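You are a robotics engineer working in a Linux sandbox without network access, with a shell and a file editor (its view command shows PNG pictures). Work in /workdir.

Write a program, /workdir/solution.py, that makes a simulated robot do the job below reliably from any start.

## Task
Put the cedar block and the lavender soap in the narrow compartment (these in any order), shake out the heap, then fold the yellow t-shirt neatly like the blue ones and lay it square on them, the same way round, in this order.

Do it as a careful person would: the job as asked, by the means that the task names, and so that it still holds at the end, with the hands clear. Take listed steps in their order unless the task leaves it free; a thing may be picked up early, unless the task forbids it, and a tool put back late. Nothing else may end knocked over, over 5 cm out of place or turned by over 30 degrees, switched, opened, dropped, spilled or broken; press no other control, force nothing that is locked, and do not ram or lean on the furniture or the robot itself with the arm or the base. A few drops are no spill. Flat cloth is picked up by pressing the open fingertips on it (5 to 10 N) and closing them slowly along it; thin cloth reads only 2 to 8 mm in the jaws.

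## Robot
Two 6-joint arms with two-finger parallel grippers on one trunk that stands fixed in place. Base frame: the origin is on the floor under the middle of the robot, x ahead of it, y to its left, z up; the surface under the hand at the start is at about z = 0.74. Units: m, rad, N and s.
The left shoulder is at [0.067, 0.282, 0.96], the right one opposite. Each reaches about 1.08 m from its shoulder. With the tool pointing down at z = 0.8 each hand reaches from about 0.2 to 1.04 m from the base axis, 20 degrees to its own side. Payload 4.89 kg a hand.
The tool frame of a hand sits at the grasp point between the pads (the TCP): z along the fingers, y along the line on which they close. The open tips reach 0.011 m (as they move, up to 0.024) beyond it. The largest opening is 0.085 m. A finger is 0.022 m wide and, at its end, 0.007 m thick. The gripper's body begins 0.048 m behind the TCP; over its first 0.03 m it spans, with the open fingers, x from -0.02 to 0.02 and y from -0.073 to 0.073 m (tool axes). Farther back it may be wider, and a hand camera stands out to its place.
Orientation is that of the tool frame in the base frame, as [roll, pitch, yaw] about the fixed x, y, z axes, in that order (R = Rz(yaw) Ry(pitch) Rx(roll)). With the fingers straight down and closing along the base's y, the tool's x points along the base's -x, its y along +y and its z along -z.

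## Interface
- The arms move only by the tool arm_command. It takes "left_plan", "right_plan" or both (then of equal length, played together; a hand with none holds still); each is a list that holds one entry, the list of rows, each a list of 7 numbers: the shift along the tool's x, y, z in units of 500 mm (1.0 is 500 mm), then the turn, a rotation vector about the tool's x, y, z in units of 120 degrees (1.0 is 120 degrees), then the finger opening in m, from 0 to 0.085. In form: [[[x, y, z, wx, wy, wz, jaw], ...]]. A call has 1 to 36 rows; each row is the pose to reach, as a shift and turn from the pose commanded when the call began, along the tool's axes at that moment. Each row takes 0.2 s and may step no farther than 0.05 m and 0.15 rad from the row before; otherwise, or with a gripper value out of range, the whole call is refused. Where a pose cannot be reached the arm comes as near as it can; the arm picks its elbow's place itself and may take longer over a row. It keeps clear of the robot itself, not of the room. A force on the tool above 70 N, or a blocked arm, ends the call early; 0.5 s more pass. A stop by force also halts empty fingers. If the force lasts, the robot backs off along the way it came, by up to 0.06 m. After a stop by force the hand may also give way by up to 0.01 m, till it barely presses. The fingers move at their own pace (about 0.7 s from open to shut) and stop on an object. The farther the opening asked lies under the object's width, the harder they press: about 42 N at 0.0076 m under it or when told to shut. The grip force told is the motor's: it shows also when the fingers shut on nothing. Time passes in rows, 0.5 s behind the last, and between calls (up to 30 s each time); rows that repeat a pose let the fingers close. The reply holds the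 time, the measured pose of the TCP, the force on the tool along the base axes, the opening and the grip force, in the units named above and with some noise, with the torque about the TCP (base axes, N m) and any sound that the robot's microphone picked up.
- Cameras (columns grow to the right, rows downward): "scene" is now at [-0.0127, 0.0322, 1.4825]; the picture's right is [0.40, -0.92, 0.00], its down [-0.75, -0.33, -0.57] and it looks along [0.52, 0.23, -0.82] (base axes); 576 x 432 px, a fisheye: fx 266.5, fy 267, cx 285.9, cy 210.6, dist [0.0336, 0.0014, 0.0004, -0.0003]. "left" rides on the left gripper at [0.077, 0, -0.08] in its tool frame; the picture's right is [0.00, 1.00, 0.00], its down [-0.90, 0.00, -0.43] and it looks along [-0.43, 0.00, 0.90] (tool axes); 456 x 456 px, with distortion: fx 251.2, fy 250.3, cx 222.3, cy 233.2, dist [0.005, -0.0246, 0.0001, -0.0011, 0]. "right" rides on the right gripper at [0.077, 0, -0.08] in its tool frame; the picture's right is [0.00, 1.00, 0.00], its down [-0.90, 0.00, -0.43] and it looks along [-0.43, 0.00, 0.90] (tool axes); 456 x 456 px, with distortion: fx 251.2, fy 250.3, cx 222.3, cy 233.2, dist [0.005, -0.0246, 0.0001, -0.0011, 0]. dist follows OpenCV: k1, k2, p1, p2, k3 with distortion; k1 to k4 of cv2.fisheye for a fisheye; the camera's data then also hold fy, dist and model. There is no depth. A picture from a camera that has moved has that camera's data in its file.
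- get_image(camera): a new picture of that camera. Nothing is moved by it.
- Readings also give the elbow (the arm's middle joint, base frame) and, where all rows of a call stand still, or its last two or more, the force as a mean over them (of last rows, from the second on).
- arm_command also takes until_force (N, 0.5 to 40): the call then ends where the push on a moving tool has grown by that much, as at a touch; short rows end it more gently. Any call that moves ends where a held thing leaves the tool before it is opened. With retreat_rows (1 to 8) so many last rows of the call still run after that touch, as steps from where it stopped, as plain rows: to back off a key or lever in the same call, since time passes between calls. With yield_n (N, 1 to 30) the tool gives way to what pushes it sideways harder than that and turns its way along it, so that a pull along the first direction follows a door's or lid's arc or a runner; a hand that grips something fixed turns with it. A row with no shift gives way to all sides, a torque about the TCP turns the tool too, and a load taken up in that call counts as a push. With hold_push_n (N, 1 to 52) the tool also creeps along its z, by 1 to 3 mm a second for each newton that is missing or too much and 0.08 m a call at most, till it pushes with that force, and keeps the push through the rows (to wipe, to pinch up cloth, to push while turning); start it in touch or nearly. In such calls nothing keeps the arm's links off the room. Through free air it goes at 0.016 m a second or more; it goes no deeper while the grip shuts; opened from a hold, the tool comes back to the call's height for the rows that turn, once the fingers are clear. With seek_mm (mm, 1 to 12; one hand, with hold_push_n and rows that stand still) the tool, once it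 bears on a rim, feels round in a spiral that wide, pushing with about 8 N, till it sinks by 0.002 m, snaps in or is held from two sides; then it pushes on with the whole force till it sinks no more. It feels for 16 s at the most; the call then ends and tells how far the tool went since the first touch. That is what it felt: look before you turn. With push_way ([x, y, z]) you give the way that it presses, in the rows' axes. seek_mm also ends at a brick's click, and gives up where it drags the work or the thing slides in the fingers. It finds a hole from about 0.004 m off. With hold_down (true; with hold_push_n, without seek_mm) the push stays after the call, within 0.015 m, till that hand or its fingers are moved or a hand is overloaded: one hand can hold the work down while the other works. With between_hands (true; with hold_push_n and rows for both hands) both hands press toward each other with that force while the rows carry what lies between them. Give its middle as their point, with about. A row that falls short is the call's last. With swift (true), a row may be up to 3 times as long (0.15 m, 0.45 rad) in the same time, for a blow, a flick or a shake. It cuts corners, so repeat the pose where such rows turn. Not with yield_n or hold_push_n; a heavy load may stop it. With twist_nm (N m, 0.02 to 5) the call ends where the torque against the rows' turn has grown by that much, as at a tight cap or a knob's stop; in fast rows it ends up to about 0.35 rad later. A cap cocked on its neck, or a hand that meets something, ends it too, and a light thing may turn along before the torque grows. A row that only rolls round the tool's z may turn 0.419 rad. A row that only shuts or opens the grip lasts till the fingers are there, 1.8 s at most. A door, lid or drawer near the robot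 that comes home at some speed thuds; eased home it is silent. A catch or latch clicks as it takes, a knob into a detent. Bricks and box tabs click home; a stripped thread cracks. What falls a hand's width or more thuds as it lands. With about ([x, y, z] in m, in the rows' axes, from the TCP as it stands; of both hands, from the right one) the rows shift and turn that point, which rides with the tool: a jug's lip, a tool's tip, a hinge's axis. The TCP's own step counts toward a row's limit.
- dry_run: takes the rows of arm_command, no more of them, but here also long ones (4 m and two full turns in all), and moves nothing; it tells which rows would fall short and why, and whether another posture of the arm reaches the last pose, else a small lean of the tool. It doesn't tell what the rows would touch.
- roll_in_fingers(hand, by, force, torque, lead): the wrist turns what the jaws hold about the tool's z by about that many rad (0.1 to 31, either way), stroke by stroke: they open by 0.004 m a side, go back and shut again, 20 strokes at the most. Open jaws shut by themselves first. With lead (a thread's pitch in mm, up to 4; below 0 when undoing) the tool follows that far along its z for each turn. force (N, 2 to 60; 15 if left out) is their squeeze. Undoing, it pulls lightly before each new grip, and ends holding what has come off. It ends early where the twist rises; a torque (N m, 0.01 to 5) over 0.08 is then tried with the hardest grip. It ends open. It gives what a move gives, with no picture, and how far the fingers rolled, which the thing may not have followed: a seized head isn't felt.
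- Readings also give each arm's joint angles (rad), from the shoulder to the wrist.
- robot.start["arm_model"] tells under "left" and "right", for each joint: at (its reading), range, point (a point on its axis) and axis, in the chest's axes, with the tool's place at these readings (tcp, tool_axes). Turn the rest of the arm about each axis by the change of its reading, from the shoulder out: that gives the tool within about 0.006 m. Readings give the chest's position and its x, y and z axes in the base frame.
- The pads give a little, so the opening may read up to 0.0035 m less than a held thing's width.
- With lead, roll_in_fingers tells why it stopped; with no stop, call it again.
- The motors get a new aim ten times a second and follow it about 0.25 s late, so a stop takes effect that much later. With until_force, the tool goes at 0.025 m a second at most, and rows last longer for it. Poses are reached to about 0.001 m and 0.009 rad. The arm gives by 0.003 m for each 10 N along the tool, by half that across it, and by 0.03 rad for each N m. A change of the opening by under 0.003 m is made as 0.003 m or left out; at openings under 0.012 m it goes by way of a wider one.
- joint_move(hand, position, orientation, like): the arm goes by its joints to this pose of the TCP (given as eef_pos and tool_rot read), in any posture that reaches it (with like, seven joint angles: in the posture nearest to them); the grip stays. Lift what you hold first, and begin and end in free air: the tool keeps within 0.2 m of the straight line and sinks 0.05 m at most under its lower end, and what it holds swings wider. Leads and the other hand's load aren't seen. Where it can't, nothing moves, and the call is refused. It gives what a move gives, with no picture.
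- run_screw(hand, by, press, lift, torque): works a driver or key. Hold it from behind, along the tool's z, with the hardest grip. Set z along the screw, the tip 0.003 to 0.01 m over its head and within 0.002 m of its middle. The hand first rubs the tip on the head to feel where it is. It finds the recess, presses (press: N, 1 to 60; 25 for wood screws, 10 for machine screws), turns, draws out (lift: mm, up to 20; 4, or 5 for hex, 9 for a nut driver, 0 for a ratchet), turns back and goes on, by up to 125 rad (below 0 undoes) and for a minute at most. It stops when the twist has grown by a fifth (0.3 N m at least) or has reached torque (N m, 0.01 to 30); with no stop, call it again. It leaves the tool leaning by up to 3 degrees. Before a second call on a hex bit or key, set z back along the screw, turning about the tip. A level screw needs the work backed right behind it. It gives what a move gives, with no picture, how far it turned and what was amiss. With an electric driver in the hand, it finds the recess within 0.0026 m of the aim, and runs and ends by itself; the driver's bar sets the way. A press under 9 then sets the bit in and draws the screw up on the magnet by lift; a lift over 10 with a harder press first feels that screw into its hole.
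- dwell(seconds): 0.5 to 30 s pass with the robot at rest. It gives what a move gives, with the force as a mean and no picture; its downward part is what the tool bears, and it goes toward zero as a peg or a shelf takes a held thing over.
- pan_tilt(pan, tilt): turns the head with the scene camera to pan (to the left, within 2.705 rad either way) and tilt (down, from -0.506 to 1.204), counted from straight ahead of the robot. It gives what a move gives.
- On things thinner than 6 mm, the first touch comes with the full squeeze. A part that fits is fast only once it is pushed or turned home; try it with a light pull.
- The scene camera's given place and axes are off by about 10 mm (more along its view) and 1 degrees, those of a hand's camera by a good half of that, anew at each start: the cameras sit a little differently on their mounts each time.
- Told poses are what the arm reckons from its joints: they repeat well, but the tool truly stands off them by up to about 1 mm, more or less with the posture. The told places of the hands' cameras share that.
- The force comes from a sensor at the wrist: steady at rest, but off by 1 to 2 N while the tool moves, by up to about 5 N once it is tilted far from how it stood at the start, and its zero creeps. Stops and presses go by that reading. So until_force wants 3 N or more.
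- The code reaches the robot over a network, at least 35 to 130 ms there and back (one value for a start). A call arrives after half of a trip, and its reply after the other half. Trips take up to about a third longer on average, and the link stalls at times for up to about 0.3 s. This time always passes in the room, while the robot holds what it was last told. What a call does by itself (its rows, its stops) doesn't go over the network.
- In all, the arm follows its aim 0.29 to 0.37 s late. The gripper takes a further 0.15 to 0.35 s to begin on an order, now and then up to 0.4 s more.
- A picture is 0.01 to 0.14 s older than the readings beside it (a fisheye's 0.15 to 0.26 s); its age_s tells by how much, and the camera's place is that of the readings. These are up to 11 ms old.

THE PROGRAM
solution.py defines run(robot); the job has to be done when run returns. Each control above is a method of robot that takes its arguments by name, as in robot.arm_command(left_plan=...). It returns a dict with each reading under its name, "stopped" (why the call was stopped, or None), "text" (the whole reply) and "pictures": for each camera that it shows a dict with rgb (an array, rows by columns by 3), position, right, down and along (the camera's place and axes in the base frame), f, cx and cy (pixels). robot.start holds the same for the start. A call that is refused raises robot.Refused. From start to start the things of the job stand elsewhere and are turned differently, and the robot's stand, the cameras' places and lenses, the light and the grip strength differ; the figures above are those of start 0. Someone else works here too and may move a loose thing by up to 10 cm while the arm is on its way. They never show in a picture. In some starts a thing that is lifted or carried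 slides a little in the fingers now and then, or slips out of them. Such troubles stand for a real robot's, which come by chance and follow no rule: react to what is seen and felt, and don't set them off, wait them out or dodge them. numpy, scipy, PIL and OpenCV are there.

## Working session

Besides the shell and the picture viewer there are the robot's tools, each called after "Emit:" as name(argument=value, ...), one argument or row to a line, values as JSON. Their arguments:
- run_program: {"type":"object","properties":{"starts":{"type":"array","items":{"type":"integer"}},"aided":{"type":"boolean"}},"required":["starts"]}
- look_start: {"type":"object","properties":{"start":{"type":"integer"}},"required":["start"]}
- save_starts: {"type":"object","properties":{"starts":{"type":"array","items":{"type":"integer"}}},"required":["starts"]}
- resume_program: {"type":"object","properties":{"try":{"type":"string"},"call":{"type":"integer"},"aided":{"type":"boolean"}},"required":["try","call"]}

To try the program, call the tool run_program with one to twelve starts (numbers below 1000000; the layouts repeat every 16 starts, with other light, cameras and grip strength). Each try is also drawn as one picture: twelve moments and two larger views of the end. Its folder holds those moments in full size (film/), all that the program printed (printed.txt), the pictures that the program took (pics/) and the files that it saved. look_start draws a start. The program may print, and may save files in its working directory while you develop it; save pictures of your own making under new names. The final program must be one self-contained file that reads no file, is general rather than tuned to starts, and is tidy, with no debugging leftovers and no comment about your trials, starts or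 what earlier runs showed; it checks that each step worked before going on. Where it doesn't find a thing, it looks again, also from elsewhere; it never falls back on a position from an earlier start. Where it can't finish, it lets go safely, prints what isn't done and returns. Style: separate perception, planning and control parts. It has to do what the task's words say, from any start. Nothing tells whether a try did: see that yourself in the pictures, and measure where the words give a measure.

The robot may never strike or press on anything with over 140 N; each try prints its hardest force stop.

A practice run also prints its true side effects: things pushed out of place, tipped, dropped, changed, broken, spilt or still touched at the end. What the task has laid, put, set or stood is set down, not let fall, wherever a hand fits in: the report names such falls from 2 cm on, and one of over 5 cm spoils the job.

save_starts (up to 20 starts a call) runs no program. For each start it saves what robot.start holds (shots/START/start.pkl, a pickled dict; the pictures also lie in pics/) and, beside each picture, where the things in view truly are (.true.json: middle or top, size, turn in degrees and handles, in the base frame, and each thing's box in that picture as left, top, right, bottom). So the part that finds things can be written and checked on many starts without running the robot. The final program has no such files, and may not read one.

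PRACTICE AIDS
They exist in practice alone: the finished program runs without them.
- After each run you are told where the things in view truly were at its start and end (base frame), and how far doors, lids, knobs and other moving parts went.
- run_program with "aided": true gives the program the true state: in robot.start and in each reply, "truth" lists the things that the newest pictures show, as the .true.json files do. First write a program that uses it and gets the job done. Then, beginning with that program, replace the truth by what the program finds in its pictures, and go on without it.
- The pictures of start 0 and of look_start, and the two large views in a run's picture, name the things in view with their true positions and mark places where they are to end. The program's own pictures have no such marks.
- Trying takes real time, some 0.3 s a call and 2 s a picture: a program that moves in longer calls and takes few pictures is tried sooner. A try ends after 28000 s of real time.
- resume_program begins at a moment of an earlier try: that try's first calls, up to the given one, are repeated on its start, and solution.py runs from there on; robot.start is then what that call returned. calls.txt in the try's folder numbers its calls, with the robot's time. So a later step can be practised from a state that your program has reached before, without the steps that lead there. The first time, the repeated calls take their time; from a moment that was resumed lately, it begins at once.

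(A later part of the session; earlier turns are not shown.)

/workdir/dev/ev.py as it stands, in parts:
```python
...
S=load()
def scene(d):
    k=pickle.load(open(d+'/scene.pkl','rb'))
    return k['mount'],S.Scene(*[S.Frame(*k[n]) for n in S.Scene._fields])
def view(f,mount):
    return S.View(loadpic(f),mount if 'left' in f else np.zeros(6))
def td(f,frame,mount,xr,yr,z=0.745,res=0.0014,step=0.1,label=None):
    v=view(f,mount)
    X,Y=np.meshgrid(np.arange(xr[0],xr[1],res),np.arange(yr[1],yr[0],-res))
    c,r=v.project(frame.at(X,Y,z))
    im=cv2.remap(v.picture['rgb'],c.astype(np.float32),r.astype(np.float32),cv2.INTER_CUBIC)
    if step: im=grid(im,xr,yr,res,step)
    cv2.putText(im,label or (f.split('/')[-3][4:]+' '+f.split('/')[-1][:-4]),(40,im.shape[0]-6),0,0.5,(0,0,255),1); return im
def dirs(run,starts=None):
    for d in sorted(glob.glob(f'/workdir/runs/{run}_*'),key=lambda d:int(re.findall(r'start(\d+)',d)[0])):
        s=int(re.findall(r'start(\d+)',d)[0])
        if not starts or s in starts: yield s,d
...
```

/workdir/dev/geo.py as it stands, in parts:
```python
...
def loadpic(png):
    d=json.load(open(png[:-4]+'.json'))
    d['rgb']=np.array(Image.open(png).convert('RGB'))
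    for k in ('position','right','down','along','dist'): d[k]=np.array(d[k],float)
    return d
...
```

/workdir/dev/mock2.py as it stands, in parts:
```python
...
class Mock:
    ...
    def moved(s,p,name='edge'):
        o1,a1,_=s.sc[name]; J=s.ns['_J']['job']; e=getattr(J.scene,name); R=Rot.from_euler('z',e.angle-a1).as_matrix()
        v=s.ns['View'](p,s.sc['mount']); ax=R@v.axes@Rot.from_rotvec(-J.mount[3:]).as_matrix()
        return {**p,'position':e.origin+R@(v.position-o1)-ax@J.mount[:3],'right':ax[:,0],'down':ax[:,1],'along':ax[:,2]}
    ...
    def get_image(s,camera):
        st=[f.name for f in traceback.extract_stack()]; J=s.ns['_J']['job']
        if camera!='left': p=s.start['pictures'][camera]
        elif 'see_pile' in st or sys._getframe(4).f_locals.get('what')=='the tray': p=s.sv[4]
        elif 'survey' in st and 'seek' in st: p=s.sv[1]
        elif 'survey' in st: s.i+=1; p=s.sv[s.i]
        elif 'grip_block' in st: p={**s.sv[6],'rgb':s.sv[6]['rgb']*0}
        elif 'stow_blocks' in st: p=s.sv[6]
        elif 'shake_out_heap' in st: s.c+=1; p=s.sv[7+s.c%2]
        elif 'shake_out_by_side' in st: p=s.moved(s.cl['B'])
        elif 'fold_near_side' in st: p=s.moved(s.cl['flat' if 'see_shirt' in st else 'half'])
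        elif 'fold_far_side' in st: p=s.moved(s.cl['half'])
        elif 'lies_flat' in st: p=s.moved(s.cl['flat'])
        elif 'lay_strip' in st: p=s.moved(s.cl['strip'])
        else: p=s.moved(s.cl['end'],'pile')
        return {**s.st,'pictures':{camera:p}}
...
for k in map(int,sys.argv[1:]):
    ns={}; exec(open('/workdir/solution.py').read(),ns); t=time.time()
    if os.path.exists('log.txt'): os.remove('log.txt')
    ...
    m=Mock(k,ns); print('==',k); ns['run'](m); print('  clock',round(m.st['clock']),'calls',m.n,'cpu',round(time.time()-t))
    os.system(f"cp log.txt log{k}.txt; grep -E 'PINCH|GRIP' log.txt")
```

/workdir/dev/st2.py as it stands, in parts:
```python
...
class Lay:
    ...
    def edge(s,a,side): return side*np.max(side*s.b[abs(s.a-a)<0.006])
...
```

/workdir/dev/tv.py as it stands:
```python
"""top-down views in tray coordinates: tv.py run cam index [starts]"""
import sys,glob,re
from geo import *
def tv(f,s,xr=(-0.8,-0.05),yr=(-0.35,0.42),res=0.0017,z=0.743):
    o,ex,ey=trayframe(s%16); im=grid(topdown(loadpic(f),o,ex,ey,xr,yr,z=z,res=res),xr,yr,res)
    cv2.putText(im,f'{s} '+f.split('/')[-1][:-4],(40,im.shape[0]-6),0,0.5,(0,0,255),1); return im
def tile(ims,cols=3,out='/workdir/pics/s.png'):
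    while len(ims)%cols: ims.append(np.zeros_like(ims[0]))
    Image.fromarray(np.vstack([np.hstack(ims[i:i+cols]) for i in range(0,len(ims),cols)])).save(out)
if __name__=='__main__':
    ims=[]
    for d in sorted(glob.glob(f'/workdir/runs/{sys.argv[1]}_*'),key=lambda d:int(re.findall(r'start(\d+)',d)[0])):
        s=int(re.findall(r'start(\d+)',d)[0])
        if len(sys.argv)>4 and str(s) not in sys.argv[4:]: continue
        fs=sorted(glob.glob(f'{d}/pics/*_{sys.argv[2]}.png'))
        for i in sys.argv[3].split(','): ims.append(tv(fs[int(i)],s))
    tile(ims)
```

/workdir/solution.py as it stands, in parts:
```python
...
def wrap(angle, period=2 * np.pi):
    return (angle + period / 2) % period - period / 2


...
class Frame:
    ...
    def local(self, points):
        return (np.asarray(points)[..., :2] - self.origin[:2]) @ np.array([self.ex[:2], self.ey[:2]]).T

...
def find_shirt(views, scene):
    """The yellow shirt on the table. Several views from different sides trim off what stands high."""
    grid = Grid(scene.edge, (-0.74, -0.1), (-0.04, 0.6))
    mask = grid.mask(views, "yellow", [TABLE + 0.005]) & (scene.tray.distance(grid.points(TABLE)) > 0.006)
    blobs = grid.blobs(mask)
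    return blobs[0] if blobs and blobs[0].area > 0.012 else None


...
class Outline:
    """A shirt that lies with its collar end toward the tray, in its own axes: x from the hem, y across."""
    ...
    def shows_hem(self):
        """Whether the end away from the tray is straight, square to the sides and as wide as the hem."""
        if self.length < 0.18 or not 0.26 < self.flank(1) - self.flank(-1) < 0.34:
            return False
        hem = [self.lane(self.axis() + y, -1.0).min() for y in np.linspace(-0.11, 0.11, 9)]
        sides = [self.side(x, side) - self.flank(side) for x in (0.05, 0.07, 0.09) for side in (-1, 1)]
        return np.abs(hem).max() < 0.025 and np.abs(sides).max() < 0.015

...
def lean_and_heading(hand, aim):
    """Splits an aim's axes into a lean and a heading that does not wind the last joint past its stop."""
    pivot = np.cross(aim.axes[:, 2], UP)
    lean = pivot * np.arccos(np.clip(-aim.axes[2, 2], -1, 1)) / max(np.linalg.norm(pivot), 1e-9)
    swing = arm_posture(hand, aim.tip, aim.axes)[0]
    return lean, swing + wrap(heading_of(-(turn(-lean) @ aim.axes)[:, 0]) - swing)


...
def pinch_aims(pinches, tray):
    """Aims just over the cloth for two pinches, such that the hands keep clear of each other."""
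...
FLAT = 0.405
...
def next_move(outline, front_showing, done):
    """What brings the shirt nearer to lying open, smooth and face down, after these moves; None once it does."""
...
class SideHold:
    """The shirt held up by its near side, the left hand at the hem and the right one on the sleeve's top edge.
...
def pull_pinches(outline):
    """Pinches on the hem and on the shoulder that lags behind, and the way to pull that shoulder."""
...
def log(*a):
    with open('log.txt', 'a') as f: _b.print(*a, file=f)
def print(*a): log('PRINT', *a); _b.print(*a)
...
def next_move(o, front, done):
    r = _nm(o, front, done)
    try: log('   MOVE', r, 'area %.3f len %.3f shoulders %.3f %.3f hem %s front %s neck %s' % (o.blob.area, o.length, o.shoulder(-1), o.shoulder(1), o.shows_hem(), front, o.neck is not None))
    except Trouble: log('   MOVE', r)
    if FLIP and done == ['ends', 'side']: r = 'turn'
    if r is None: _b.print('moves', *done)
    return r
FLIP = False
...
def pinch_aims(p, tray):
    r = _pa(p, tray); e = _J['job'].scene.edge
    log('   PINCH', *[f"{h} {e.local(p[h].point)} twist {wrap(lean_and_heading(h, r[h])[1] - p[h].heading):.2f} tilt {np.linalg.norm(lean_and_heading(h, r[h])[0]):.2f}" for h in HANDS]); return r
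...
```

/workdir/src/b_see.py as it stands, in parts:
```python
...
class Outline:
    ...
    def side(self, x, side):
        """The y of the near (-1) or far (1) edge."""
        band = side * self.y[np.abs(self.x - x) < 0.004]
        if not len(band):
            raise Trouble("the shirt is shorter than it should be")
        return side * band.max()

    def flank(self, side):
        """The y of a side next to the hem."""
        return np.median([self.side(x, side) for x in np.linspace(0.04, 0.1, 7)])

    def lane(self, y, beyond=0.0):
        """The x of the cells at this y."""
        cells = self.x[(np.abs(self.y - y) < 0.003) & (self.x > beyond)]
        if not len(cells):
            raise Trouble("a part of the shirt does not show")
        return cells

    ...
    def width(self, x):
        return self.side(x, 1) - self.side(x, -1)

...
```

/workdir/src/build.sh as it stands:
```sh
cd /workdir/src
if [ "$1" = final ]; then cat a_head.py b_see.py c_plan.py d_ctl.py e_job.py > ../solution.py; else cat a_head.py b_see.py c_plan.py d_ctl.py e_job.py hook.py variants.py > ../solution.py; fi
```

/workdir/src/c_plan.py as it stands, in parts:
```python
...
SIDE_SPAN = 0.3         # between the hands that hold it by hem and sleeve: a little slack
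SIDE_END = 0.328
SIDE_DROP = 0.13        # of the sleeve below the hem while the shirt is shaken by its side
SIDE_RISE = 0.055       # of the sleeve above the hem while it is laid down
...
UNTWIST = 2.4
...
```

```bash
cd /workdir/dev; python - <<'E'
from ev import *
import time
for run in ('016',):
  for s,d in dirs(run):
    m,sc=scene(d); fs=sorted(glob.glob(d+'/pics/*_left.png')); first=sorted(glob.glob(d+'/pics/*_scene.png'))[1]
    f=[f for f in fs if f[-12:-9]>first[-13:-10] and loadpic(f)['position'][2]>1.15][0]
    o=S.Outline(S.find_shirt([view(f,m)],sc),sc.edge); t=time.time()
    try:
        h=S.SideHold(o,sc.edge); g=S.pinch_aims(h.pinches,sc.tray)
        print(s,o.shows_hem(),'out %.3f'%h.out,*['%s twist %.2f tilt %.2f'%(k,S.wrap(S.lean_and_heading(k,g[k])[1]-h.pinches[k].heading),np.linalg.norm(S.lean_and_heading(k,g[k])[0])) for k in S.HANDS],'%.1fs'%(time.time()-t))
    except S.Trouble as e: print(s,o.shows_hem(),e)
# pull pinches on pleated states
ims=[]
for run,s,n in (('016',80,'120'),('016',82,'106'),('016',83,'102'),('016',87,'113'),('016',93,'111'),('015',68,'110'),('015',64,'100'),('016',89,'106')):
    d=f'/workdir/runs/{run}_start{s}'; m,sc=scene(d); f=f'{d}/pics/{n}_left.png'
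    o=S.Outline(S.find_shirt([view(f,m)],sc),sc.edge); p,way=S.pull_pinches(o)
    im=td(f,sc.edge,m,(-0.74,-0.1),(-0.05,0.55),res=0.0019,step=0)
    for h in p:
        x,y=sc.edge.local(p[h].point); cv2.circle(im,(int((x+0.74)/0.0019),int((0.55-y)/0.0019)),5,(255,0,0),1)
    g=S.pinch_aims(p,sc.tray); ims.append(im)
    print(s,S.next_move(o,False,['ends','side']),*['%s twist %.2f tilt %.2f'%(k,S.wrap(S.lean_and_heading(k,g[k])[1]-p[k].heading),np.linalg.norm(S.lean_and_heading(k,g[k])[0])) for k in S.HANDS])
tile(ims,4)
E
python - <<'E'
s=open('/workdir/dev/mock2.py').read()
i=s.index("        elif 'shake_out_heap' in st"); j=s.index("        elif 'lay_strip' in st")
s=s[:i]+"""        elif 'shake_by_ends' in st: s.c+=1; p=s.sv[7+s.c%2]
        elif 'shake_out' in st:
            s.m=getattr(s,'m',-1)+1; p=s.sv[7] if s.m==0 else s.moved(s.cl[['B','flat','flat','flat','flat','flat','flat','flat'][min(s.m-1,7)]])
        elif 'fold_side' in st:
            s.f=getattr(s,'f',-1)+1; p=s.moved(s.cl[['flat','half','half','strip'][min(s.f,3)]])
"""+s[j:]
s=s.replace("ns={}; exec(open('/workdir/solution.py').read(),ns);","ns={}; exec(open('/workdir/solution.py').read(),ns); ns['VARIANTS']={k:dict(FLIP=True,FLAT=0.42)};").replace("grep -E 'PINCH|GRIP' log.txt","grep -E 'Trace|Error' log.txt")
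open('/workdir/dev/mock2.py','w').write(s)
E
python mock2.py 4 8 2>&1 | tail -40
```

```text
80 True out 0.410 left twist -0.00 tilt 0.00 right twist 0.00 tilt 0.00 0.6s
81 True out 0.410 left twist 0.00 tilt 0.00 right twist 0.00 tilt 0.00 0.6s
82 True out 0.410 left twist -0.00 tilt 0.00 right twist 0.00 tilt 0.00 0.7s
83 True out 0.402 left twist 0.00 tilt 0.00 right twist 0.00 tilt 0.00 0.5s
84 True out 0.326 left twist 0.00 tilt 0.00 right twist 0.00 tilt 0.10 0.6s
86 True out 0.410 left twist 0.00 tilt 0.00 right twist -0.00 tilt 0.10 0.5s
87 True out 0.387 left twist 0.00 tilt 0.00 right twist -0.00 tilt 0.00 0.6s
88 False out 0.410 left twist 0.00 tilt 0.00 right twist 0.00 tilt 0.25 0.5s
89 True out 0.410 left twist -0.00 tilt 0.00 right twist 0.00 tilt 0.25 0.5s
90 True out 0.410 left twist 0.00 tilt 0.00 right twist 0.00 tilt 0.00 0.6s
92 True out 0.395 left twist 0.00 tilt 0.05 right twist 0.00 tilt 0.05 0.6s
93 True out 0.326 left twist 0.00 tilt 0.10 right twist -0.00 tilt 0.05 0.7s
80 pull left twist 0.00 tilt 0.00 right twist -0.00 tilt 0.00
82 pull left twist 0.00 tilt 0.00 right twist 0.00 tilt 0.00
83 pull left twist -0.10 tilt 0.35 right twist 0.00 tilt 0.00
87 pull left twist -0.10 tilt 0.25 right twist -0.00 tilt 0.00
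93 pull left twist -0.30 tilt 0.60 right twist 0.00 tilt 0.20
68 pull left twist -0.20 tilt 0.65 right twist -0.10 tilt 0.30
64 pull left twist 0.00 tilt 0.00 right twist 0.00 tilt 0.00
89 pull left twist 0.00 tilt 0.20 right twist 0.00 tilt 0.15
== 4
moves ends side turn side pull
excess -0.002
excess -0.013
Edges: [-0.106  0.082 -0.116  0.108]
Done.
  clock 293 calls 136 cpu 17
== 8
moves ends side turn side pull
excess -0.002
excess -0.013
Edges: [-0.106  0.082 -0.116  0.108]
Done.
  clock 300 calls 137 cpu 15
```

View /workdir/pics/s.png

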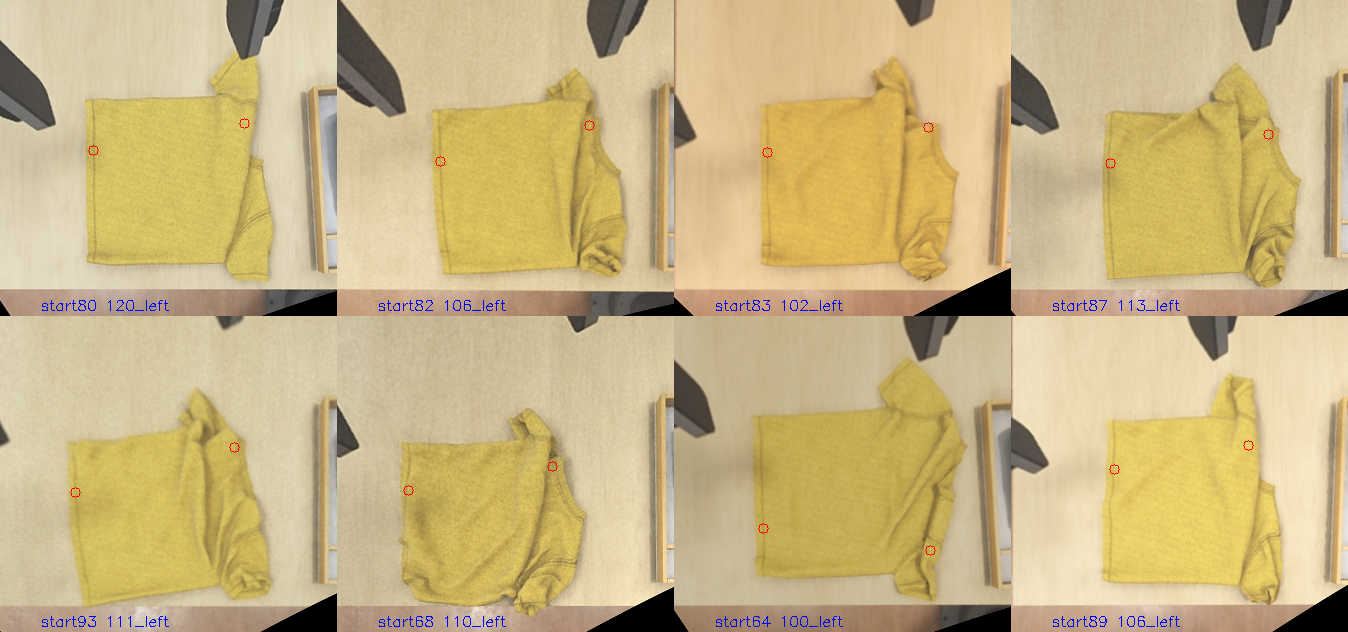

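```bash
cd /workdir/src; cat > /workdir/dev/ed.py <<'E'
def sub(path, old, new):
    path='/workdir/src/'+path; s=open(path).read(); assert s.count(old)==1,(path,s.count(old),old[:60]); open(path,'w').write(s.replace(old,new))
def between(path, a, b, new):
    path='/workdir/src/'+path; s=open(path).read(); i=s.index(a); j=s.index(b,i); open(path,'w').write(s[:i]+new+s[j:])
E
cd ../dev; python - <<'E'
from ed import *
between('b_see.py','''        if self.length < 0.18 or not''','    def find_neck','''        if self.length < 0.18 or not 0.2 < self.width(0.08) < 0.345:
            return False
        hem = [self.lane(self.flank(-1) + y, -1.0).min() for y in np.linspace(0.05, 0.19, 7)]
        near = [self.side(x, -1) - self.flank(-1) for x in (0.05, 0.07, 0.09)]
        return np.abs(hem).max() < 0.025 and np.abs(near).max() < 0.012

''')
between('c_plan.py','    out = side * (outline.y - axis)\n','    hem = axis + side','''    lanes = axis + side * np.arange(-0.04, 0.116, 0.004)
    tops = np.array([outline.lane(y).max() for y in lanes])
    hidden = np.cumsum(np.r_[np.zeros(3), tops[:-3] - tops[3:] > 0.018]) > 0      # past a step, the edge is a fold's
    y = lanes[np.argmax(np.where(hidden, -1, tops + 0.6 * side * (lanes - axis)))] - side * 0.006
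''')
E
cat > ../src/variants.py <<'E'
N=dict(SIDE_END=0); U=dict(UNTWIST=1.5); F=dict(FLAT=0.418)
VARIANTS = {0: {}, 1: F, 2: U, 3: {**N, **F}, 4: {}, 5: dict(SIDE_END=0.34), 6: dict(FLIP=True), 8: {**U, **F}, 9: dict(SIDE_SPAN=0.285), 11: dict(SIDE_DROP=0.07, SIDE_RISE=0.07), 13: U, 15: dict(SIDE_SPAN=0.312)}
E
bash ../src/build.sh; python mock2.py 13 | tail; python - <<'E'
from ev import *
for run,s,n in (('016',80,'120'),('016',82,'106'),('016',83,'102'),('016',87,'113'),('016',93,'111'),('015',68,'110'),('015',64,'100'),('016',89,'106'),('016',88,'082'),('016',81,'113')):
    d=f'/workdir/runs/{run}_start{s}'; m,sc=scene(d); f=f'{d}/pics/{n}_left.png'
    o=S.Outline(S.find_shirt([view(f,m)],sc),sc.edge); p,way=S.pull_pinches(o); print(s,sc.edge.local(p['right'].point).round(3),o.shows_hem())
E
```

```text
== 13
moves ends side turn side pull
excess 0.002
excess -0.013
Edges: [-0.106  0.082 -0.116  0.108]
Done.
  clock 316 calls 146 cpu 23
80 [-0.26   0.241] True
82 [-0.26   0.308] True
83 [-0.256  0.309] True
87 [-0.252  0.289] True
93 [-0.294  0.295] True
68 [-0.328  0.26 ] True
64 [-0.252  0.107] True
89 [-0.26   0.224] True
88 [-0.233  0.264] True
81 [-0.225  0.319] True
```

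Emit:
run_program(
  starts=[96,97,98,99,100,101,102,104,105,107,109,111],
  aided=true,
)

```text
start 96: the program ran to its end; ended at 266 s after 148 calls; force stops 0; side effects: ct tee on the floor; picture: runs/017_start96/film.png
truly, at the start (base frame, m): cedar block middle [0.618, 0.112, 0.75], turned 67.0 degrees; narrow compartment top [0.392, -0.102, 0.745], turned -132.0 degrees; lavender soap middle [0.545, 0.067, 0.75], turned 77.0 degrees; yellow t-shirt middle [0.794, 0.017, 0.772], its own corners (two of the hem, then the upper outer ends) [[0.736, 0.072, 0.741], [0.792, 0.025, 0.741], [0.755, -0.086, 0.741], [0.812, 0.11, 0.741]], the middle of its top edge [0.834, -0.059, 0.745], 21% lying open; folded blue t-shirt middle [0.514, -0.208, 0.776], turned -131.0 degrees; folded blue t-shirt middle [0.52, -0.217, 0.755], turned -132.0 degrees; wardrobe tray middle [0.493, -0.192, 0.755], turned -132.0 degrees
truly, at the end (base frame, m): cedar block middle [0.427, -0.06, 0.755], turned 49.0 degrees; narrow compartment top [0.392, -0.102, 0.745], turned -132.0 degrees; lavender soap middle [0.353, -0.142, 0.755], turned 49.0 degrees; yellow t-shirt middle [0.385, -0.507, 0.022], its own corners (two of the hem, then the upper outer ends) [[0.278, -0.519, 0.002], [0.351, -0.553, 0.002], [0.228, -0.626, 0.001], [0.53, -0.458, 0.049]], the middle of its top edge [0.394, -0.465, 0.021], 32% lying open; folded blue t-shirt middle [0.514, -0.208, 0.776], turned -131.0 degrees; folded blue t-shirt middle [0.52, -0.217, 0.755], turned -132.0 degrees; wardrobe tray middle [0.493, -0.192, 0.755], turned -132.0 degrees
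truly, parts that move: cordless stapler trigger slides from 0 (shut) to 7 (open) mm: -0 at the start, -0 to -0 on the way, -0 at the end
moves ends side
excess 0.014
excess 0
Trying again: the yellow t-shirt cannot be seen
Trying again: the yellow t-shirt cannot be seen
Trying again: the yellow t-shirt cannot be seen
Trying again: the yellow t-shirt cannot be seen
Stopped: the yellow t-shirt cannot be seen. Not done: lay it folded and square on the pile

start 97: the program ran to its end; ended at 375 s after 186 calls; force stops 0; side effects: none; picture: runs/017_start97/film.png
truly, at the start (base frame, m): cedar block middle [0.611, 0.071, 0.75], turned -70.0 degrees; narrow compartment top [0.366, -0.137, 0.745], turned -136.0 degrees; lavender soap middle [0.49, 0.037, 0.75], turned 25.0 degrees; yellow t-shirt middle [0.725, -0.039, 0.772], its own corners (two of the hem, then the upper outer ends) [[0.666, 0.014, 0.741], [0.723, -0.031, 0.741], [0.69, -0.144, 0.741], [0.74, 0.055, 0.741]], the middle of its top edge [0.768, -0.114, 0.745], 20% lying open; folded blue t-shirt middle [0.478, -0.253, 0.776], turned -136.0 degrees; folded blue t-shirt middle [0.48, -0.262, 0.755], turned -137.0 degrees; wardrobe tray middle [0.459, -0.235, 0.755], turned -136.0 degrees
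truly, at the end (base frame, m): cedar block middle [0.405, -0.097, 0.755], turned -136.0 degrees; narrow compartment top [0.366, -0.137, 0.745], turned -136.0 degrees; lavender soap middle [0.326, -0.174, 0.755], turned 44.0 degrees; yellow t-shirt middle [0.474, -0.253, 0.799], its own corners (two of the hem, then the upper outer ends) [[0.517, -0.281, 0.794], [0.504, -0.3, 0.796], [0.477, -0.339, 0.801], [0.512, -0.281, 0.796]], the middle of its top edge [0.558, -0.34, 0.787], 29% lying open; folded blue t-shirt middle [0.478, -0.253, 0.776], turned -136.0 degrees; folded blue t-shirt middle [0.48, -0.262, 0.755], turned -137.0 degrees; wardrobe tray middle [0.459, -0.235, 0.755], turned -136.0 degrees
moves ends side pull pull side pull
excess 0.054
excess -0.003
Edges: [-0.096  0.094 -0.108  0.126]
Done.

start 98: the program ran to its end; ended at 270 s after 138 calls; force stops 0; side effects: none; picture: runs/017_start98/film.png
truly, at the start (base frame, m): cedar block middle [0.54, 0.027, 0.75], turned 78.0 degrees; narrow compartment top [0.357, -0.138, 0.745], turned -135.0 degrees; lavender soap middle [0.449, 0.035, 0.75], turned -147.0 degrees; yellow t-shirt middle [0.727, -0.077, 0.772], its own corners (two of the hem, then the upper outer ends) [[0.655, -0.044, 0.741], [0.723, -0.07, 0.741], [0.724, -0.187, 0.741], [0.714, 0.017, 0.741]], the middle of its top edge [0.79, -0.136, 0.745], 21% lying open; folded blue t-shirt middle [0.473, -0.251, 0.776], turned -134.0 degrees; folded blue t-shirt middle [0.475, -0.26, 0.755], turned -136.0 degrees; wardrobe tray middle [0.453, -0.233, 0.755], turned -135.0 degrees
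truly, at the end (base frame, m): cedar block middle [0.395, -0.098, 0.755], turned 45.0 degrees; narrow compartment top [0.357, -0.138, 0.745], turned -135.0 degrees; lavender soap middle [0.317, -0.175, 0.755], turned -135.0 degrees; yellow t-shirt middle [0.469, -0.247, 0.802], its own corners (two of the hem, then the upper outer ends) [[0.549, -0.25, 0.788], [0.491, -0.302, 0.793], [0.462, -0.328, 0.804], [0.537, -0.229, 0.798]], the middle of its top edge [0.539, -0.323, 0.788], 27% lying open; folded blue t-shirt middle [0.473, -0.251, 0.776], turned -134.0 degrees; folded blue t-shirt middle [0.475, -0.26, 0.755], turned -136.0 degrees; wardrobe tray middle [0.453, -0.233, 0.755], turned -135.0 degrees
moves ends side
excess 0.028
excess -0.0
Edges: [-0.1    0.09  -0.114  0.124]
Done.

start 99: the program ran to its end; ended at 546 s after 245 calls; force stops 0; side effects: none; picture: runs/017_start99/film.png
truly, at the start (base frame, m): cedar block middle [0.67, 0.175, 0.75], turned -63.0 degrees; narrow compartment top [0.472, -0.02, 0.745], turned -138.0 degrees; lavender soap middle [0.629, 0.1, 0.75], turned -24.0 degrees; yellow t-shirt middle [0.858, 0.056, 0.772], its own corners (two of the hem, then the upper outer ends) [[0.782, 0.081, 0.741], [0.853, 0.062, 0.741], [0.867, -0.054, 0.741], [0.835, 0.148, 0.741]], the middle of its top edge [0.927, 0.004, 0.745], 21% lying open; folded blue t-shirt middle [0.582, -0.139, 0.776], turned -137.0 degrees; folded blue t-shirt middle [0.582, -0.149, 0.755], turned -139.0 degrees; wardrobe tray middle [0.563, -0.12, 0.755], turned -138.0 degrees
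truly, at the end (base frame, m): cedar block middle [0.512, 0.02, 0.755], turned -138.0 degrees; narrow compartment top [0.472, -0.02, 0.745], turned -138.0 degrees; lavender soap middle [0.433, -0.055, 0.755], turned 42.0 degrees; yellow t-shirt middle [0.58, -0.133, 0.803], its own corners (two of the hem, then the upper outer ends) [[0.644, -0.162, 0.795], [0.612, -0.189, 0.797], [0.581, -0.202, 0.796], [0.64, -0.106, 0.802]], the middle of its top edge [0.649, -0.203, 0.788], 26% lying open; folded blue t-shirt middle [0.582, -0.139, 0.776], turned -137.0 degrees
moves ends side pull pull side pull pull side pull pull side
excess 0.014
excess 0.006
Edges: [-0.09   0.086 -0.11   0.104]
Done.

start 100: the program ran to its end; ended at 551 s after 264 calls; force stops 0; side effects: none; picture: runs/017_start100/film.png
truly, at the start (base frame, m): cedar block middle [0.781, 0.162, 0.75], turned -173.0 degrees; narrow compartment top [0.539, -0.03, 0.745], turned -134.0 degrees; lavender soap middle [0.656, 0.116, 0.75], turned -107.0 degrees; yellow t-shirt middle [0.897, 0.095, 0.772], its own corners (two of the hem, then the upper outer ends) [[0.847, 0.156, 0.741], [0.896, 0.103, 0.741], [0.847, -0.003, 0.741], [0.927, 0.185, 0.741]], the middle of its top edge [0.929, 0.014, 0.745], 21% lying open; folded blue t-shirt middle [0.656, -0.142, 0.776], turned -134.0 degrees; wardrobe tray middle [0.636, -0.125, 0.755], turned -134.0 degrees; folded blue t-shirt middle [0.659, -0.151, 0.755], turned -135.0 degrees
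truly, at the end (base frame, m): cedar block middle [0.579, 0.01, 0.755], turned -134.0 degrees; narrow compartment top [0.539, -0.03, 0.745], turned -134.0 degrees; lavender soap middle [0.502, -0.069, 0.755], turned -134.0 degrees; yellow t-shirt middle [0.91, 0.172, 0.747], its own corners (two of the hem, then the upper outer ends) [[0.667, 0.159, 0.753], [0.827, 0.014, 0.742], [1.063, 0.043, 0.741], [0.915, 0.421, 0.75]], the middle of its top edge [1.071, 0.245, 0.749], 82% lying open; wardrobe tray middle [0.636, -0.125, 0.755], turned -134.0 degrees; folded blue t-shirt middle [0.656, -0.142, 0.776], turned -134.0 degrees; folded blue t-shirt middle [0.659, -0.151, 0.755], turned -135.0 degrees
Trying again: the right hand holds no cloth
Trying again: stopped in row 17 (right hand): the held thing left the tool; the commanded pose is now the measured one
Trying again: the right hand holds no cloth
Trying again: the right hand holds no cloth
Trying again: the right hand holds no cloth
Trying again: the right hand holds no cloth
Trying again: the right hand holds no cloth
Trying again: the right hand holds no cloth
Trying again: the right hand holds no cloth
Trying again: the right hand holds no cloth
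Trying again: the right hand holds no cloth
Trying again: the right hand holds no cloth
Trying again: the right hand holds no cloth
Stopped: the shirt does not lie flat. Not done: shake out the heap; fold the t-shirt's sides; lay it folded and square on the pile

start 101: the program ran to its end; ended at 382 s after 175 calls; force stops 0; side effects: none; picture: runs/017_start101/film.png
truly, at the start (base frame, m): cedar block middle [0.637, 0.164, 0.75], turned 113.0 degrees; narrow compartment top [0.428, -0.067, 0.745], turned -135.0 degrees; lavender soap middle [0.589, 0.05, 0.75], turned -176.0 degrees; yellow t-shirt middle [0.819, 0.003, 0.772], its own corners (two of the hem, then the upper outer ends) [[0.776, 0.07, 0.741], [0.818, 0.011, 0.741], [0.757, -0.088, 0.741], [0.859, 0.089, 0.741]], the middle of its top edge [0.84, -0.081, 0.745], 21% lying open; folded blue t-shirt middle [0.543, -0.18, 0.776], turned -134.0 degrees; folded blue t-shirt middle [0.546, -0.189, 0.755], turned -136.0 degrees; wardrobe tray middle [0.523, -0.163, 0.755], turned -135.0 degrees
truly, at the end (base frame, m): cedar block middle [0.468, -0.027, 0.755], turned 46.0 degrees; narrow compartment top [0.428, -0.067, 0.745], turned -135.0 degrees; lavender soap middle [0.39, -0.106, 0.755], turned -135.0 degrees; yellow t-shirt middle [0.531, -0.178, 0.801], its own corners (two of the hem, then the upper outer ends) [[0.583, -0.208, 0.796], [0.547, -0.238, 0.798], [0.539, -0.274, 0.798], [0.607, -0.163, 0.791]], the middle of its top edge [0.614, -0.251, 0.791], 28% lying open; folded blue t-shirt middle [0.543, -0.18, 0.776], turned -134.0 degrees; folded blue t-shirt middle [0.546, -0.189, 0.755], turned -136.0 degrees; wardrobe tray middle [0.523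, -0.163, 0.755], turned -135.0 degrees
moves ends side pull pull side
excess 0.014
excess -0.003
Edges: [-0.086  0.094 -0.122  0.118]
Done.

start 102: the program ran to its end; ended at 461 s after 197 calls; force stops 0; side effects: none; picture: runs/017_start102/film.png
truly, at the start (base frame, m): cedar block middle [0.724, 0.251, 0.75], turned -46.0 degrees; narrow compartment top [0.479, 0.038, 0.745], turned -133.0 degrees; lavender soap middle [0.649, 0.198, 0.75], turned 57.0 degrees; yellow t-shirt middle [0.884, 0.127, 0.772], its own corners (two of the hem, then the upper outer ends) [[0.848, 0.198, 0.741], [0.884, 0.134, 0.741], [0.813, 0.042, 0.741], [0.933, 0.208, 0.741]], the middle of its top edge [0.896, 0.041, 0.745], 21% lying open; folded blue t-shirt middle [0.597, -0.072, 0.776], turned -133.0 degrees; folded blue t-shirt middle [0.602, -0.081, 0.755], turned -134.0 degrees; wardrobe tray middle [0.577, -0.055, 0.755], turned -133.0 degrees
truly, at the end (base frame, m): cedar block middle [0.516, 0.078, 0.755], turned -134.0 degrees; narrow compartment top [0.479, 0.038, 0.745], turned -133.0 degrees; lavender soap middle [0.441, -0.002, 0.755], turned 47.0 degrees; yellow t-shirt middle [0.603, -0.073, 0.802], its own corners (two of the hem, then the upper outer ends) [[0.682, -0.098, 0.794], [0.637, -0.168, 0.8], [0.586, -0.141, 0.808], [0.677, -0.05, 0.799]], the middle of its top edge [0.672, -0.138, 0.802], 26% lying open
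moves ends side turn side turn side
excess 0.004
excess 0.004
Edges: [-0.094  0.088 -0.096  0.116]
Done.

start 104: the program ran to its end; ended at 305 s after 145 calls; force stops 0; side effects: none; picture: runs/017_start104/film.png
truly, at the start (base frame, m): cedar block middle [0.68, 0.297, 0.75], turned 78.0 degrees; narrow compartment top [0.462, 0.085, 0.745], turned -139.0 degrees; lavender soap middle [0.593, 0.217, 0.75], turned 6.0 degrees; yellow t-shirt middle [0.792, 0.139, 0.772], its own corners (two of the hem, then the upper outer ends) [[0.737, 0.197, 0.741], [0.79, 0.146, 0.741], [0.748, 0.038, 0.741], [0.815, 0.231, 0.741]], the middle of its top edge [0.828, 0.06, 0.745], 21% lying open; folded blue t-shirt middle [0.569, -0.036, 0.776], turned -138.0 degrees; folded blue t-shirt middle [0.569, -0.046, 0.755], turned -139.0 degrees; wardrobe tray middle [0.55, -0.017, 0.755], turned -139.0 degrees
truly, at the end (base frame, m): cedar block middle [0.502, 0.122, 0.755], turned 41.0 degrees; narrow compartment top [0.462, 0.085, 0.745], turned -139.0 degrees; lavender soap middle [0.42, 0.047, 0.755], turned 41.0 degrees; yellow t-shirt middle [0.557, -0.035, 0.801], its own corners (two of the hem, then the upper outer ends) [[0.62, -0.07, 0.795], [0.579, -0.085, 0.795], [0.528, -0.143, 0.794], [0.627, -0.02, 0.803]], the middle of its top edge [0.646, -0.112, 0.788], 28% lying open
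Trying again: the lavender soap has moved
moves ends side
excess 0.008
excess -0.005
Edges: [-0.088  0.102 -0.118  0.124]
Done.

start 105: the program ran to its end; ended at 286 s after 141 calls; force stops 0; side effects: ct tee on the floor; picture: runs/017_start105/film.png
truly, at the start (base frame, m): cedar block middle [0.69, 0.293, 0.75], turned 8.0 degrees; narrow compartment top [0.472, 0.056, 0.745], turned -137.0 degrees; lavender soap middle [0.592, 0.23, 0.75], turned 159.0 degrees; yellow t-shirt middle [0.837, 0.135, 0.772], its own corners (two of the hem, then the upper outer ends) [[0.769, 0.177, 0.741], [0.834, 0.142, 0.741], [0.822, 0.026, 0.741], [0.836, 0.23, 0.741]], the middle of its top edge [0.893, 0.069, 0.745], 21% lying open; folded blue t-shirt middle [0.583, -0.062, 0.776], turned -137.0 degrees; folded blue t-shirt middle [0.584, -0.071, 0.755], turned -138.0 degrees; wardrobe tray middle [0.564, -0.043, 0.755], turned -137.0 degrees
truly, at the end (base frame, m): cedar block middle [0.51, 0.095, 0.755], turned 43.0 degrees; narrow compartment top [0.472, 0.056, 0.745], turned -137.0 degrees; lavender soap middle [0.431, 0.019, 0.755], turned -137.0 degrees; yellow t-shirt middle [0.448, -0.467, 0.024], its own corners (two of the hem, then the upper outer ends) [[0.371, -0.352, 0.001], [0.449, -0.497, 0.004], [0.447, -0.552, 0.001], [0.361, -0.301, 0.006]], the middle of its top edge [0.409, -0.444, 0.008], 24% lying open
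moves ends side pull
excess 0
Trying again: the yellow t-shirt cannot be seen
Trying again: the yellow t-shirt cannot be seen
Trying again: the yellow t-shirt cannot be seen
Trying again: the yellow t-shirt cannot be seen
Stopped: the yellow t-shirt cannot be seen. Not done: fold the t-shirt's sides; lay it folded and square on the pile

start 107: the program ran to its end; ended at 275 s after 148 calls; force stops 0; side effects: ct tee on the floor; picture: runs/017_start107/film.png
truly, at the start (base frame, m): cedar block middle [0.633, 0.161, 0.75], turned 73.0 degrees; narrow compartment top [0.448, -0.049, 0.745], turned -140.0 degrees; lavender soap middle [0.608, 0.076, 0.75], turned 124.0 degrees; yellow t-shirt middle [0.838, 0.004, 0.772], its own corners (two of the hem, then the upper outer ends) [[0.762, 0.027, 0.741], [0.833, 0.009, 0.741], [0.849, -0.106, 0.741], [0.813, 0.095, 0.741]], the middle of its top edge [0.908, -0.047, 0.745], 20% lying open; folded blue t-shirt middle [0.553, -0.172, 0.776], turned -139.0 degrees; folded blue t-shirt middle [0.552, -0.183, 0.755], turned -141.0 degrees; wardrobe tray middle [0.535, -0.153, 0.755], turned -140.0 degrees
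truly, at the end (base frame, m): cedar block middle [0.493, -0.011, 0.755], turned 40.0 degrees; narrow compartment top [0.448, -0.049, 0.745], turned -140.0 degrees; lavender soap middle [0.408, -0.083, 0.755], turned 40.0 degrees; yellow t-shirt middle [0.485, -0.457, 0.031], its own corners (two of the hem, then the upper outer ends) [[0.556, -0.627, 0.003], [0.51, -0.486, 0.002], [0.638, -0.277, 0.093], [0.337, -0.555, 0.009]], the middle of its top edge [0.465, -0.392, 0.002], 37% lying open; folded blue t-shirt middle [0.553, -0.172, 0.776], turned -139.0 degrees; folded blue t-shirt middle [0.552, -0.183, 0.755], turned -141.0 degrees; wardrobe tray middle [0.535, -0.153, 0.755], turned -140.0 degrees
moves ends side
excess 0.026
excess 0
Trying again: the yellow t-shirt cannot be seen
Trying again: the yellow t-shirt cannot be seen
Trying again: the yellow t-shirt cannot be seen
Trying again: the yellow t-shirt cannot be seen
Stopped: the yellow t-shirt cannot be seen. Not done: lay it folded and square on the pile

start 109: the program ran to its end; ended at 333 s after 161 calls; force stops 0; side effects: none; picture: runs/017_start109/film.png
truly, at the start (base frame, m): cedar block middle [0.709, 0.156, 0.75], turned 170.0 degrees; narrow compartment top [0.534, -0.032, 0.745], turned -135.0 degrees; lavender soap middle [0.656, 0.097, 0.75], turned 45.0 degrees; yellow t-shirt middle [0.91, 0.015, 0.772], its own corners (two of the hem, then the upper outer ends) [[0.865, 0.08, 0.741], [0.91, 0.023, 0.741], [0.852, -0.079, 0.741], [0.948, 0.102, 0.741]], the middle of its top edge [0.935, -0.068, 0.745], 21% lying open; folded blue t-shirt middle [0.649, -0.145, 0.776], turned -134.0 degrees; folded blue t-shirt middle [0.652, -0.153, 0.755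], turned -136.0 degrees; wardrobe tray middle [0.629, -0.127, 0.755], turned -135.0 degrees
truly, at the end (base frame, m): cedar block middle [0.574, 0.008, 0.755], turned -135.0 degrees; narrow compartment top [0.534, -0.032, 0.745], turned -135.0 degrees; lavender soap middle [0.495, -0.069, 0.755], turned -135.0 degrees; yellow t-shirt middle [0.642, -0.137, 0.801], its own corners (two of the hem, then the upper outer ends) [[0.674, -0.184, 0.796], [0.674, -0.207, 0.792], [0.618, -0.211, 0.805], [0.694, -0.111, 0.801]], the middle of its top edge [0.73, -0.22, 0.788], 27% lying open
moves ends side pull
excess 0.028
excess -0.005
Edges: [-0.096  0.084 -0.112  0.12 ]
Done.

start 111: the program ran to its end; ended at 308 s after 147 calls; force stops 0; side effects: none; picture: runs/017_start111/film.png
truly, at the start (base frame, m): cedar block middle [0.596, 0.191, 0.75], turned -5.0 degrees; narrow compartment top [0.397, -0.018, 0.745], turned -135.0 degrees; lavender soap middle [0.531, 0.117, 0.75], turned 136.0 degrees; yellow t-shirt middle [0.79, 0.094, 0.772], its own corners (two of the hem, then the upper outer ends) [[0.738, 0.154, 0.741], [0.788, 0.101, 0.741], [0.742, -0.006, 0.741], [0.817, 0.184, 0.741]], the middle of its top edge [0.823, 0.014, 0.745], 21% lying open; folded blue t-shirt middle [0.513, -0.13, 0.776], turned -134.0 degrees; folded blue t-shirt middle [0.516, -0.138, 0.755], turned -135.0 degrees; wardrobe tray middle [0.493, -0.112, 0.755], turned -135.0 degrees; battery pack middle [1.007, -0.348, 0.807], turned -42.0 degrees
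truly, at the end (base frame, m): cedar block middle [0.435, 0.022, 0.755], turned 46.0 degrees; narrow compartment top [0.397, -0.018, 0.745], turned -135.0 degrees; lavender soap middle [0.359, -0.058, 0.755], turned 46.0 degrees; yellow t-shirt middle [0.505, -0.115, 0.798], its own corners (two of the hem, then the upper outer ends) [[0.627, -0.087, 0.747], [0.533, -0.177, 0.794], [0.493, -0.201, 0.798], [0.545, -0.107, 0.797]], the middle of its top edge [0.591, -0.211, 0.788], 31% lying open; folded blue t-shirt middle [0.513, -0.13, 0.776], turned -134.0 degrees; folded blue t-shirt middle [0.516, -0.138, 0.755], turned -135.0 degrees
truly, parts that move: cordless stapler trigger slides from 0 (shut) to 7 (open) mm: -0 at the start, -0 to -0 on the way, -0 at the end
Trying again: stopped in row 15 (left hand): the held thing left the tool; the commanded pose is now the measured one
moves ends side
excess 0.006
excess -0.012
Edges: [-0.114  0.092 -0.12   0.124]
Done.
```

```bash
cd /workdir; for s in 96 105 107; do echo == $s; grep -vE "TRUE|OUTLINE" runs/017_start$s/log.txt | grep -B6 -A2 "excess 0$" | cut -c1-220; done; echo; for s in 96 97 98 99 100 101 102 104 105 107 109 111; do echo == $s $(grep VARIANT runs/017_start$s/log.txt); grep -E "MOVE" runs/017_start$s/log.txt | tail -n +2 | head -12 | cut -c9-; done
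```

```text
== 96
t=204.2 real=1491 fold_side n=1 {'hold_push_n': 7} l:[0.909 0.177 0.742] F[-1.  0.  6.] gap 0.0028 r:[ 0.775 -0.089  0.742] F[-0.  0.  7.] gap 0.0048  
t=205.4 real=1508 fold_side n=2 {} l:[0.896 0.19  0.755] F[-2.  0.  1.] gap 0.0028 r:[ 0.759 -0.076  0.755] F[ 0.  0. -0.] gap 0.0044  
t=208.0 real=1542 fold_side n=8 {} l:[0.832 0.249 0.756] F[-1.  1. -0.] gap 0.0028 r:[0.607 0.065 0.765] F[-1.  2. -1.] gap 0.0044  
t=209.6 real=1562 fold_side n=1 {} l:[0.832 0.249 0.76 ] F[-1.  0. -0.] gap 0.0396  
t=210.9 real=1578 fold_side n=3 {} l:[0.809 0.269 0.848] F[-2.  0. -1.] gap 0.0396  
t=215.0 real=1631 fold_side n=15 {} l:[ 0.724 -0.015  0.985] F[-0.  0.  1.] gap 0.0852 r:[ 0.45  -0.5    0.981] F[-0. -0. -1.] gap 0.0040  
PRINT excess 0
t=216.7 real=1668 fold_side n=1 {} r:[ 0.45  -0.5    0.984] F[-0.  0. -0.] gap 0.0400  
t=218.1 real=1681 fold_side n=3 {} r:[ 0.428 -0.479  1.072] F[-0.  0. -0.] gap 0.0400  
== 105
t=220.4 real=1485 fold_side n=1 {'hold_push_n': 7} l:[0.851 0.448 0.742] F[ 1. -1.  7.] gap 0.0032 r:[0.63  0.229 0.742] F[2. 1. 6.] gap 0.0048  
t=223.3 real=1520 fold_side n=6 {} l:[0.807 0.516 0.754] F[ 0. -0. -0.] gap 0.0032 r:[0.57  0.323 0.755] F[ 0. -0.  0.] gap 0.0044  
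t=226.7 real=1565 fold_side n=8 {} l:[0.869 0.454 0.757] F[-1.  0. -0.] gap 0.0032 r:[0.647 0.245 0.764] F[ 2.  0. -0.] gap 0.0044  
t=228.4 real=1583 fold_side n=1 {} l:[0.87  0.454 0.761] F[-1.  1. -1.] gap 0.0404  
t=229.8 real=1597 fold_side n=3 {} l:[0.891 0.432 0.848] F[-1.  0. -1.] gap 0.0400  
t=235.4 real=1675 fold_side n=19 {} l:[0.671 0.316 0.98 ] F[ 0.  0. -1.] gap 0.0848 r:[ 0.449 -0.5    0.981] F[-0.  1. -0.] gap 0.0044  
PRINT excess 0
t=237.3 real=1710 fold_side n=1 {} r:[ 0.449 -0.5    0.985] F[ 0.  0. -0.] gap 0.0404  
t=238.7 real=1718 fold_side n=3 {} r:[ 0.471 -0.521  1.073] F[ 0.  1. -0.] gap 0.0404  
== 107
t=214.4 real=1629 fold_side n=1 {'hold_push_n': 7} l:[0.995 0.259 0.744] F[-0. -0.  7.] gap 0.0025 r:[ 0.857 -0.019  0.742] F[-1.  2.  8.] gap 0.0053  
t=215.5 real=1642 fold_side n=2 {} l:[0.972 0.264 0.754] F[ 1. -1.  1.] gap 0.0025 r:[ 0.842 -0.006  0.755] F[0. 0. 1.] gap 0.0047  
t=218.0 real=1668 fold_side n=8 {} l:[0.904 0.321 0.756] F[ 2. -1. -0.] gap 0.0025 r:[0.691 0.12  0.764] F[ 0.  0. -1.] gap 0.0047  
t=219.5 real=1683 fold_side n=1 {} l:[0.904 0.32  0.76 ] F[ 2. -1. -0.] gap 0.0405  
t=220.8 real=1695 fold_side n=3 {} l:[0.882 0.34  0.847] F[ 1. -1. -1.] gap 0.0405  
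t=224.7 real=1742 fold_side n=16 {} l:[0.792 0.062 0.991] F[-0. -1.  0.] gap 0.0853 r:[ 0.449 -0.499  0.981] F[-0. -0.  0.] gap 0.0045  
PRINT excess 0
t=226.3 real=1769 fold_side n=1 {} r:[ 0.449 -0.499  0.985] F[0. 1. 0.] gap 0.0405  
t=227.6 real=1777 fold_side n=3 {} r:[ 0.426 -0.48   1.073] F[-0.  1.  0.] gap 0.0405  

== 96 VARIANT {}
side area 0.092 len 0.291 shoulders 0.287 0.270 hem True front False neck False
None area 0.136 len 0.418 shoulders 0.380 0.399 hem True front False neck True
== 97 VARIANT {'FLAT': 0.418}
side area 0.093 len 0.289 shoulders 0.288 0.269 hem True front False neck False
pull area 0.116 len 0.362 shoulders 0.336 0.335 hem True front False neck True
pull area 0.119 len 0.434 shoulders 0.361 0.391 hem True front False neck True
side area 0.112 len 0.428 shoulders 0.353 0.384 hem True front False neck True
pull area 0.137 len 0.421 shoulders 0.371 0.396 hem True front False neck True
None area 0.129 len 0.431 shoulders 0.405 0.393 hem True front False neck True
== 98 VARIANT {'UNTWIST': 1.5}
side area 0.091 len 0.286 shoulders 0.286 0.268 hem True front False neck True
None area 0.135 len 0.423 shoulders 0.370 0.397 hem True front False neck True
== 99 VARIANT {'SIDE_END': 0, 'FLAT': 0.418}
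side area 0.089 len 0.310 shoulders 0.297 0.250 hem True front False neck False
pull area 0.138 len 0.419 shoulders 0.374 0.392 hem True front False neck True
pull area 0.123 len 0.433 shoulders 0.402 0.402 hem True front False neck True
side area 0.117 len 0.434 shoulders 0.403 0.395 hem True front False neck True
pull area 0.123 len 0.410 shoulders 0.375 0.387 hem True front False neck True
pull area 0.121 len 0.434 shoulders 0.388 0.393 hem True front False neck True
side area 0.117 len 0.432 shoulders 0.391 0.413 hem True front False neck True
pull area 0.128 len 0.411 shoulders 0.369 0.388 hem True front False neck True
pull area 0.121 len 0.420 shoulders 0.385 0.389 hem True front False neck True
side area 0.116 len 0.416 shoulders 0.373 0.397 hem True front False neck True
None area 0.132 len 0.412 shoulders 0.376 0.395 hem True front False neck True
== 100 VARIANT {}
side area 0.080 len 0.325 shoulders 0.301 0.186 hem True front False neck False
side area 0.079 len 0.324 shoulders 0.299 0.184 hem True front False neck False
ends area 0.042 len 0.185 shoulders 0.125 0.167 hem False front False neck False
ends area 0.041 len 0.186 shoulders 0.134 0.163 hem False front False neck False
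ends area 0.041 len 0.187 shoulders 0.128 0.165 hem False front False neck False
ends area 0.041 len 0.187 shoulders 0.128 0.165 hem False front False neck False
ends area 0.041 len 0.187 shoulders 0.124 0.166 hem False front False neck False
ends area 0.042 len 0.188 shoulders 0.123 0.167 hem False front False neck False
ends area 0.042 len 0.189 shoulders 0.123 0.168 hem False front False neck False
ends area 0.043 len 0.190 shoulders 0.124 0.167 hem False front False neck False
ends area 0.043 len 0.190 shoulders 0.115 0.171 hem False front False neck False
ends area 0.043 len 0.190 shoulders 0.110 0.171 hem False front False neck False
== 101 VARIANT {'SIDE_END': 0.34}
side area 0.092 len 0.285 shoulders 0.283 0.273 hem True front False neck False
pull area 0.125 len 0.399 shoulders 0.347 0.377 hem True front False neck False
pull area 0.126 len 0.433 shoulders 0.391 0.396 hem True front False neck False
side area 0.118 len 0.427 shoulders 0.380 0.410 hem True front False neck False
None area 0.136 len 0.421 shoulders 0.390 0.399 hem True front False neck True
== 102 VARIANT {'FLIP': True}
side area 0.078 len 0.251 shoulders 0.247 0.229 hem True front False neck False
pull area 0.119 len 0.382 shoulders 0.355 0.340 hem True front False neck True
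side area 0.118 len 0.378 shoulders 0.365 0.362 hem False front True neck False
turn area 0.130 len 0.415 shoulders 0.386 0.375 hem True front True neck True
side area 0.126 len 0.409 shoulders 0.357 0.381 hem True front False neck True
None area 0.126 len 0.400 shoulders 0.379 0.374 hem True front False neck True
== 104 VARIANT {'UNTWIST': 1.5, 'FLAT': 0.418}
side area 0.086 len 0.281 shoulders 0.281 0.237 hem True front False neck False
None area 0.135 len 0.420 shoulders 0.380 0.400 hem True front False neck True
== 105 VARIANT {'SIDE_SPAN': 0.285}
side area 0.090 len 0.293 shoulders 0.292 0.260 hem True front False neck False
pull area 0.134 len 0.411 shoulders 0.355 0.390 hem True front False neck False
None area 0.130 len 0.430 shoulders 0.393 0.395 hem True front False neck True
== 107 VARIANT {'SIDE_DROP': 0.07, 'SIDE_RISE': 0.07}
side area 0.090 len 0.290 shoulders 0.289 0.266 hem True front False neck False
None area 0.136 len 0.424 shoulders 0.384 0.398 hem True front False neck True
== 109 VARIANT {'UNTWIST': 1.5}
side area 0.080 len 0.254 shoulders 0.252 0.236 hem True front False neck False
pull area 0.113 len 0.366 shoulders 0.352 0.316 hem True front False neck True
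None area 0.122 len 0.431 shoulders 0.384 0.370 hem True front False neck True
== 111 VARIANT {'SIDE_SPAN': 0.312}
side area 0.092 len 0.315 shoulders 0.302 0.249 hem True front False neck False
None area 0.141 len 0.423 shoulders 0.372 0.398 hem True front False neck True
```

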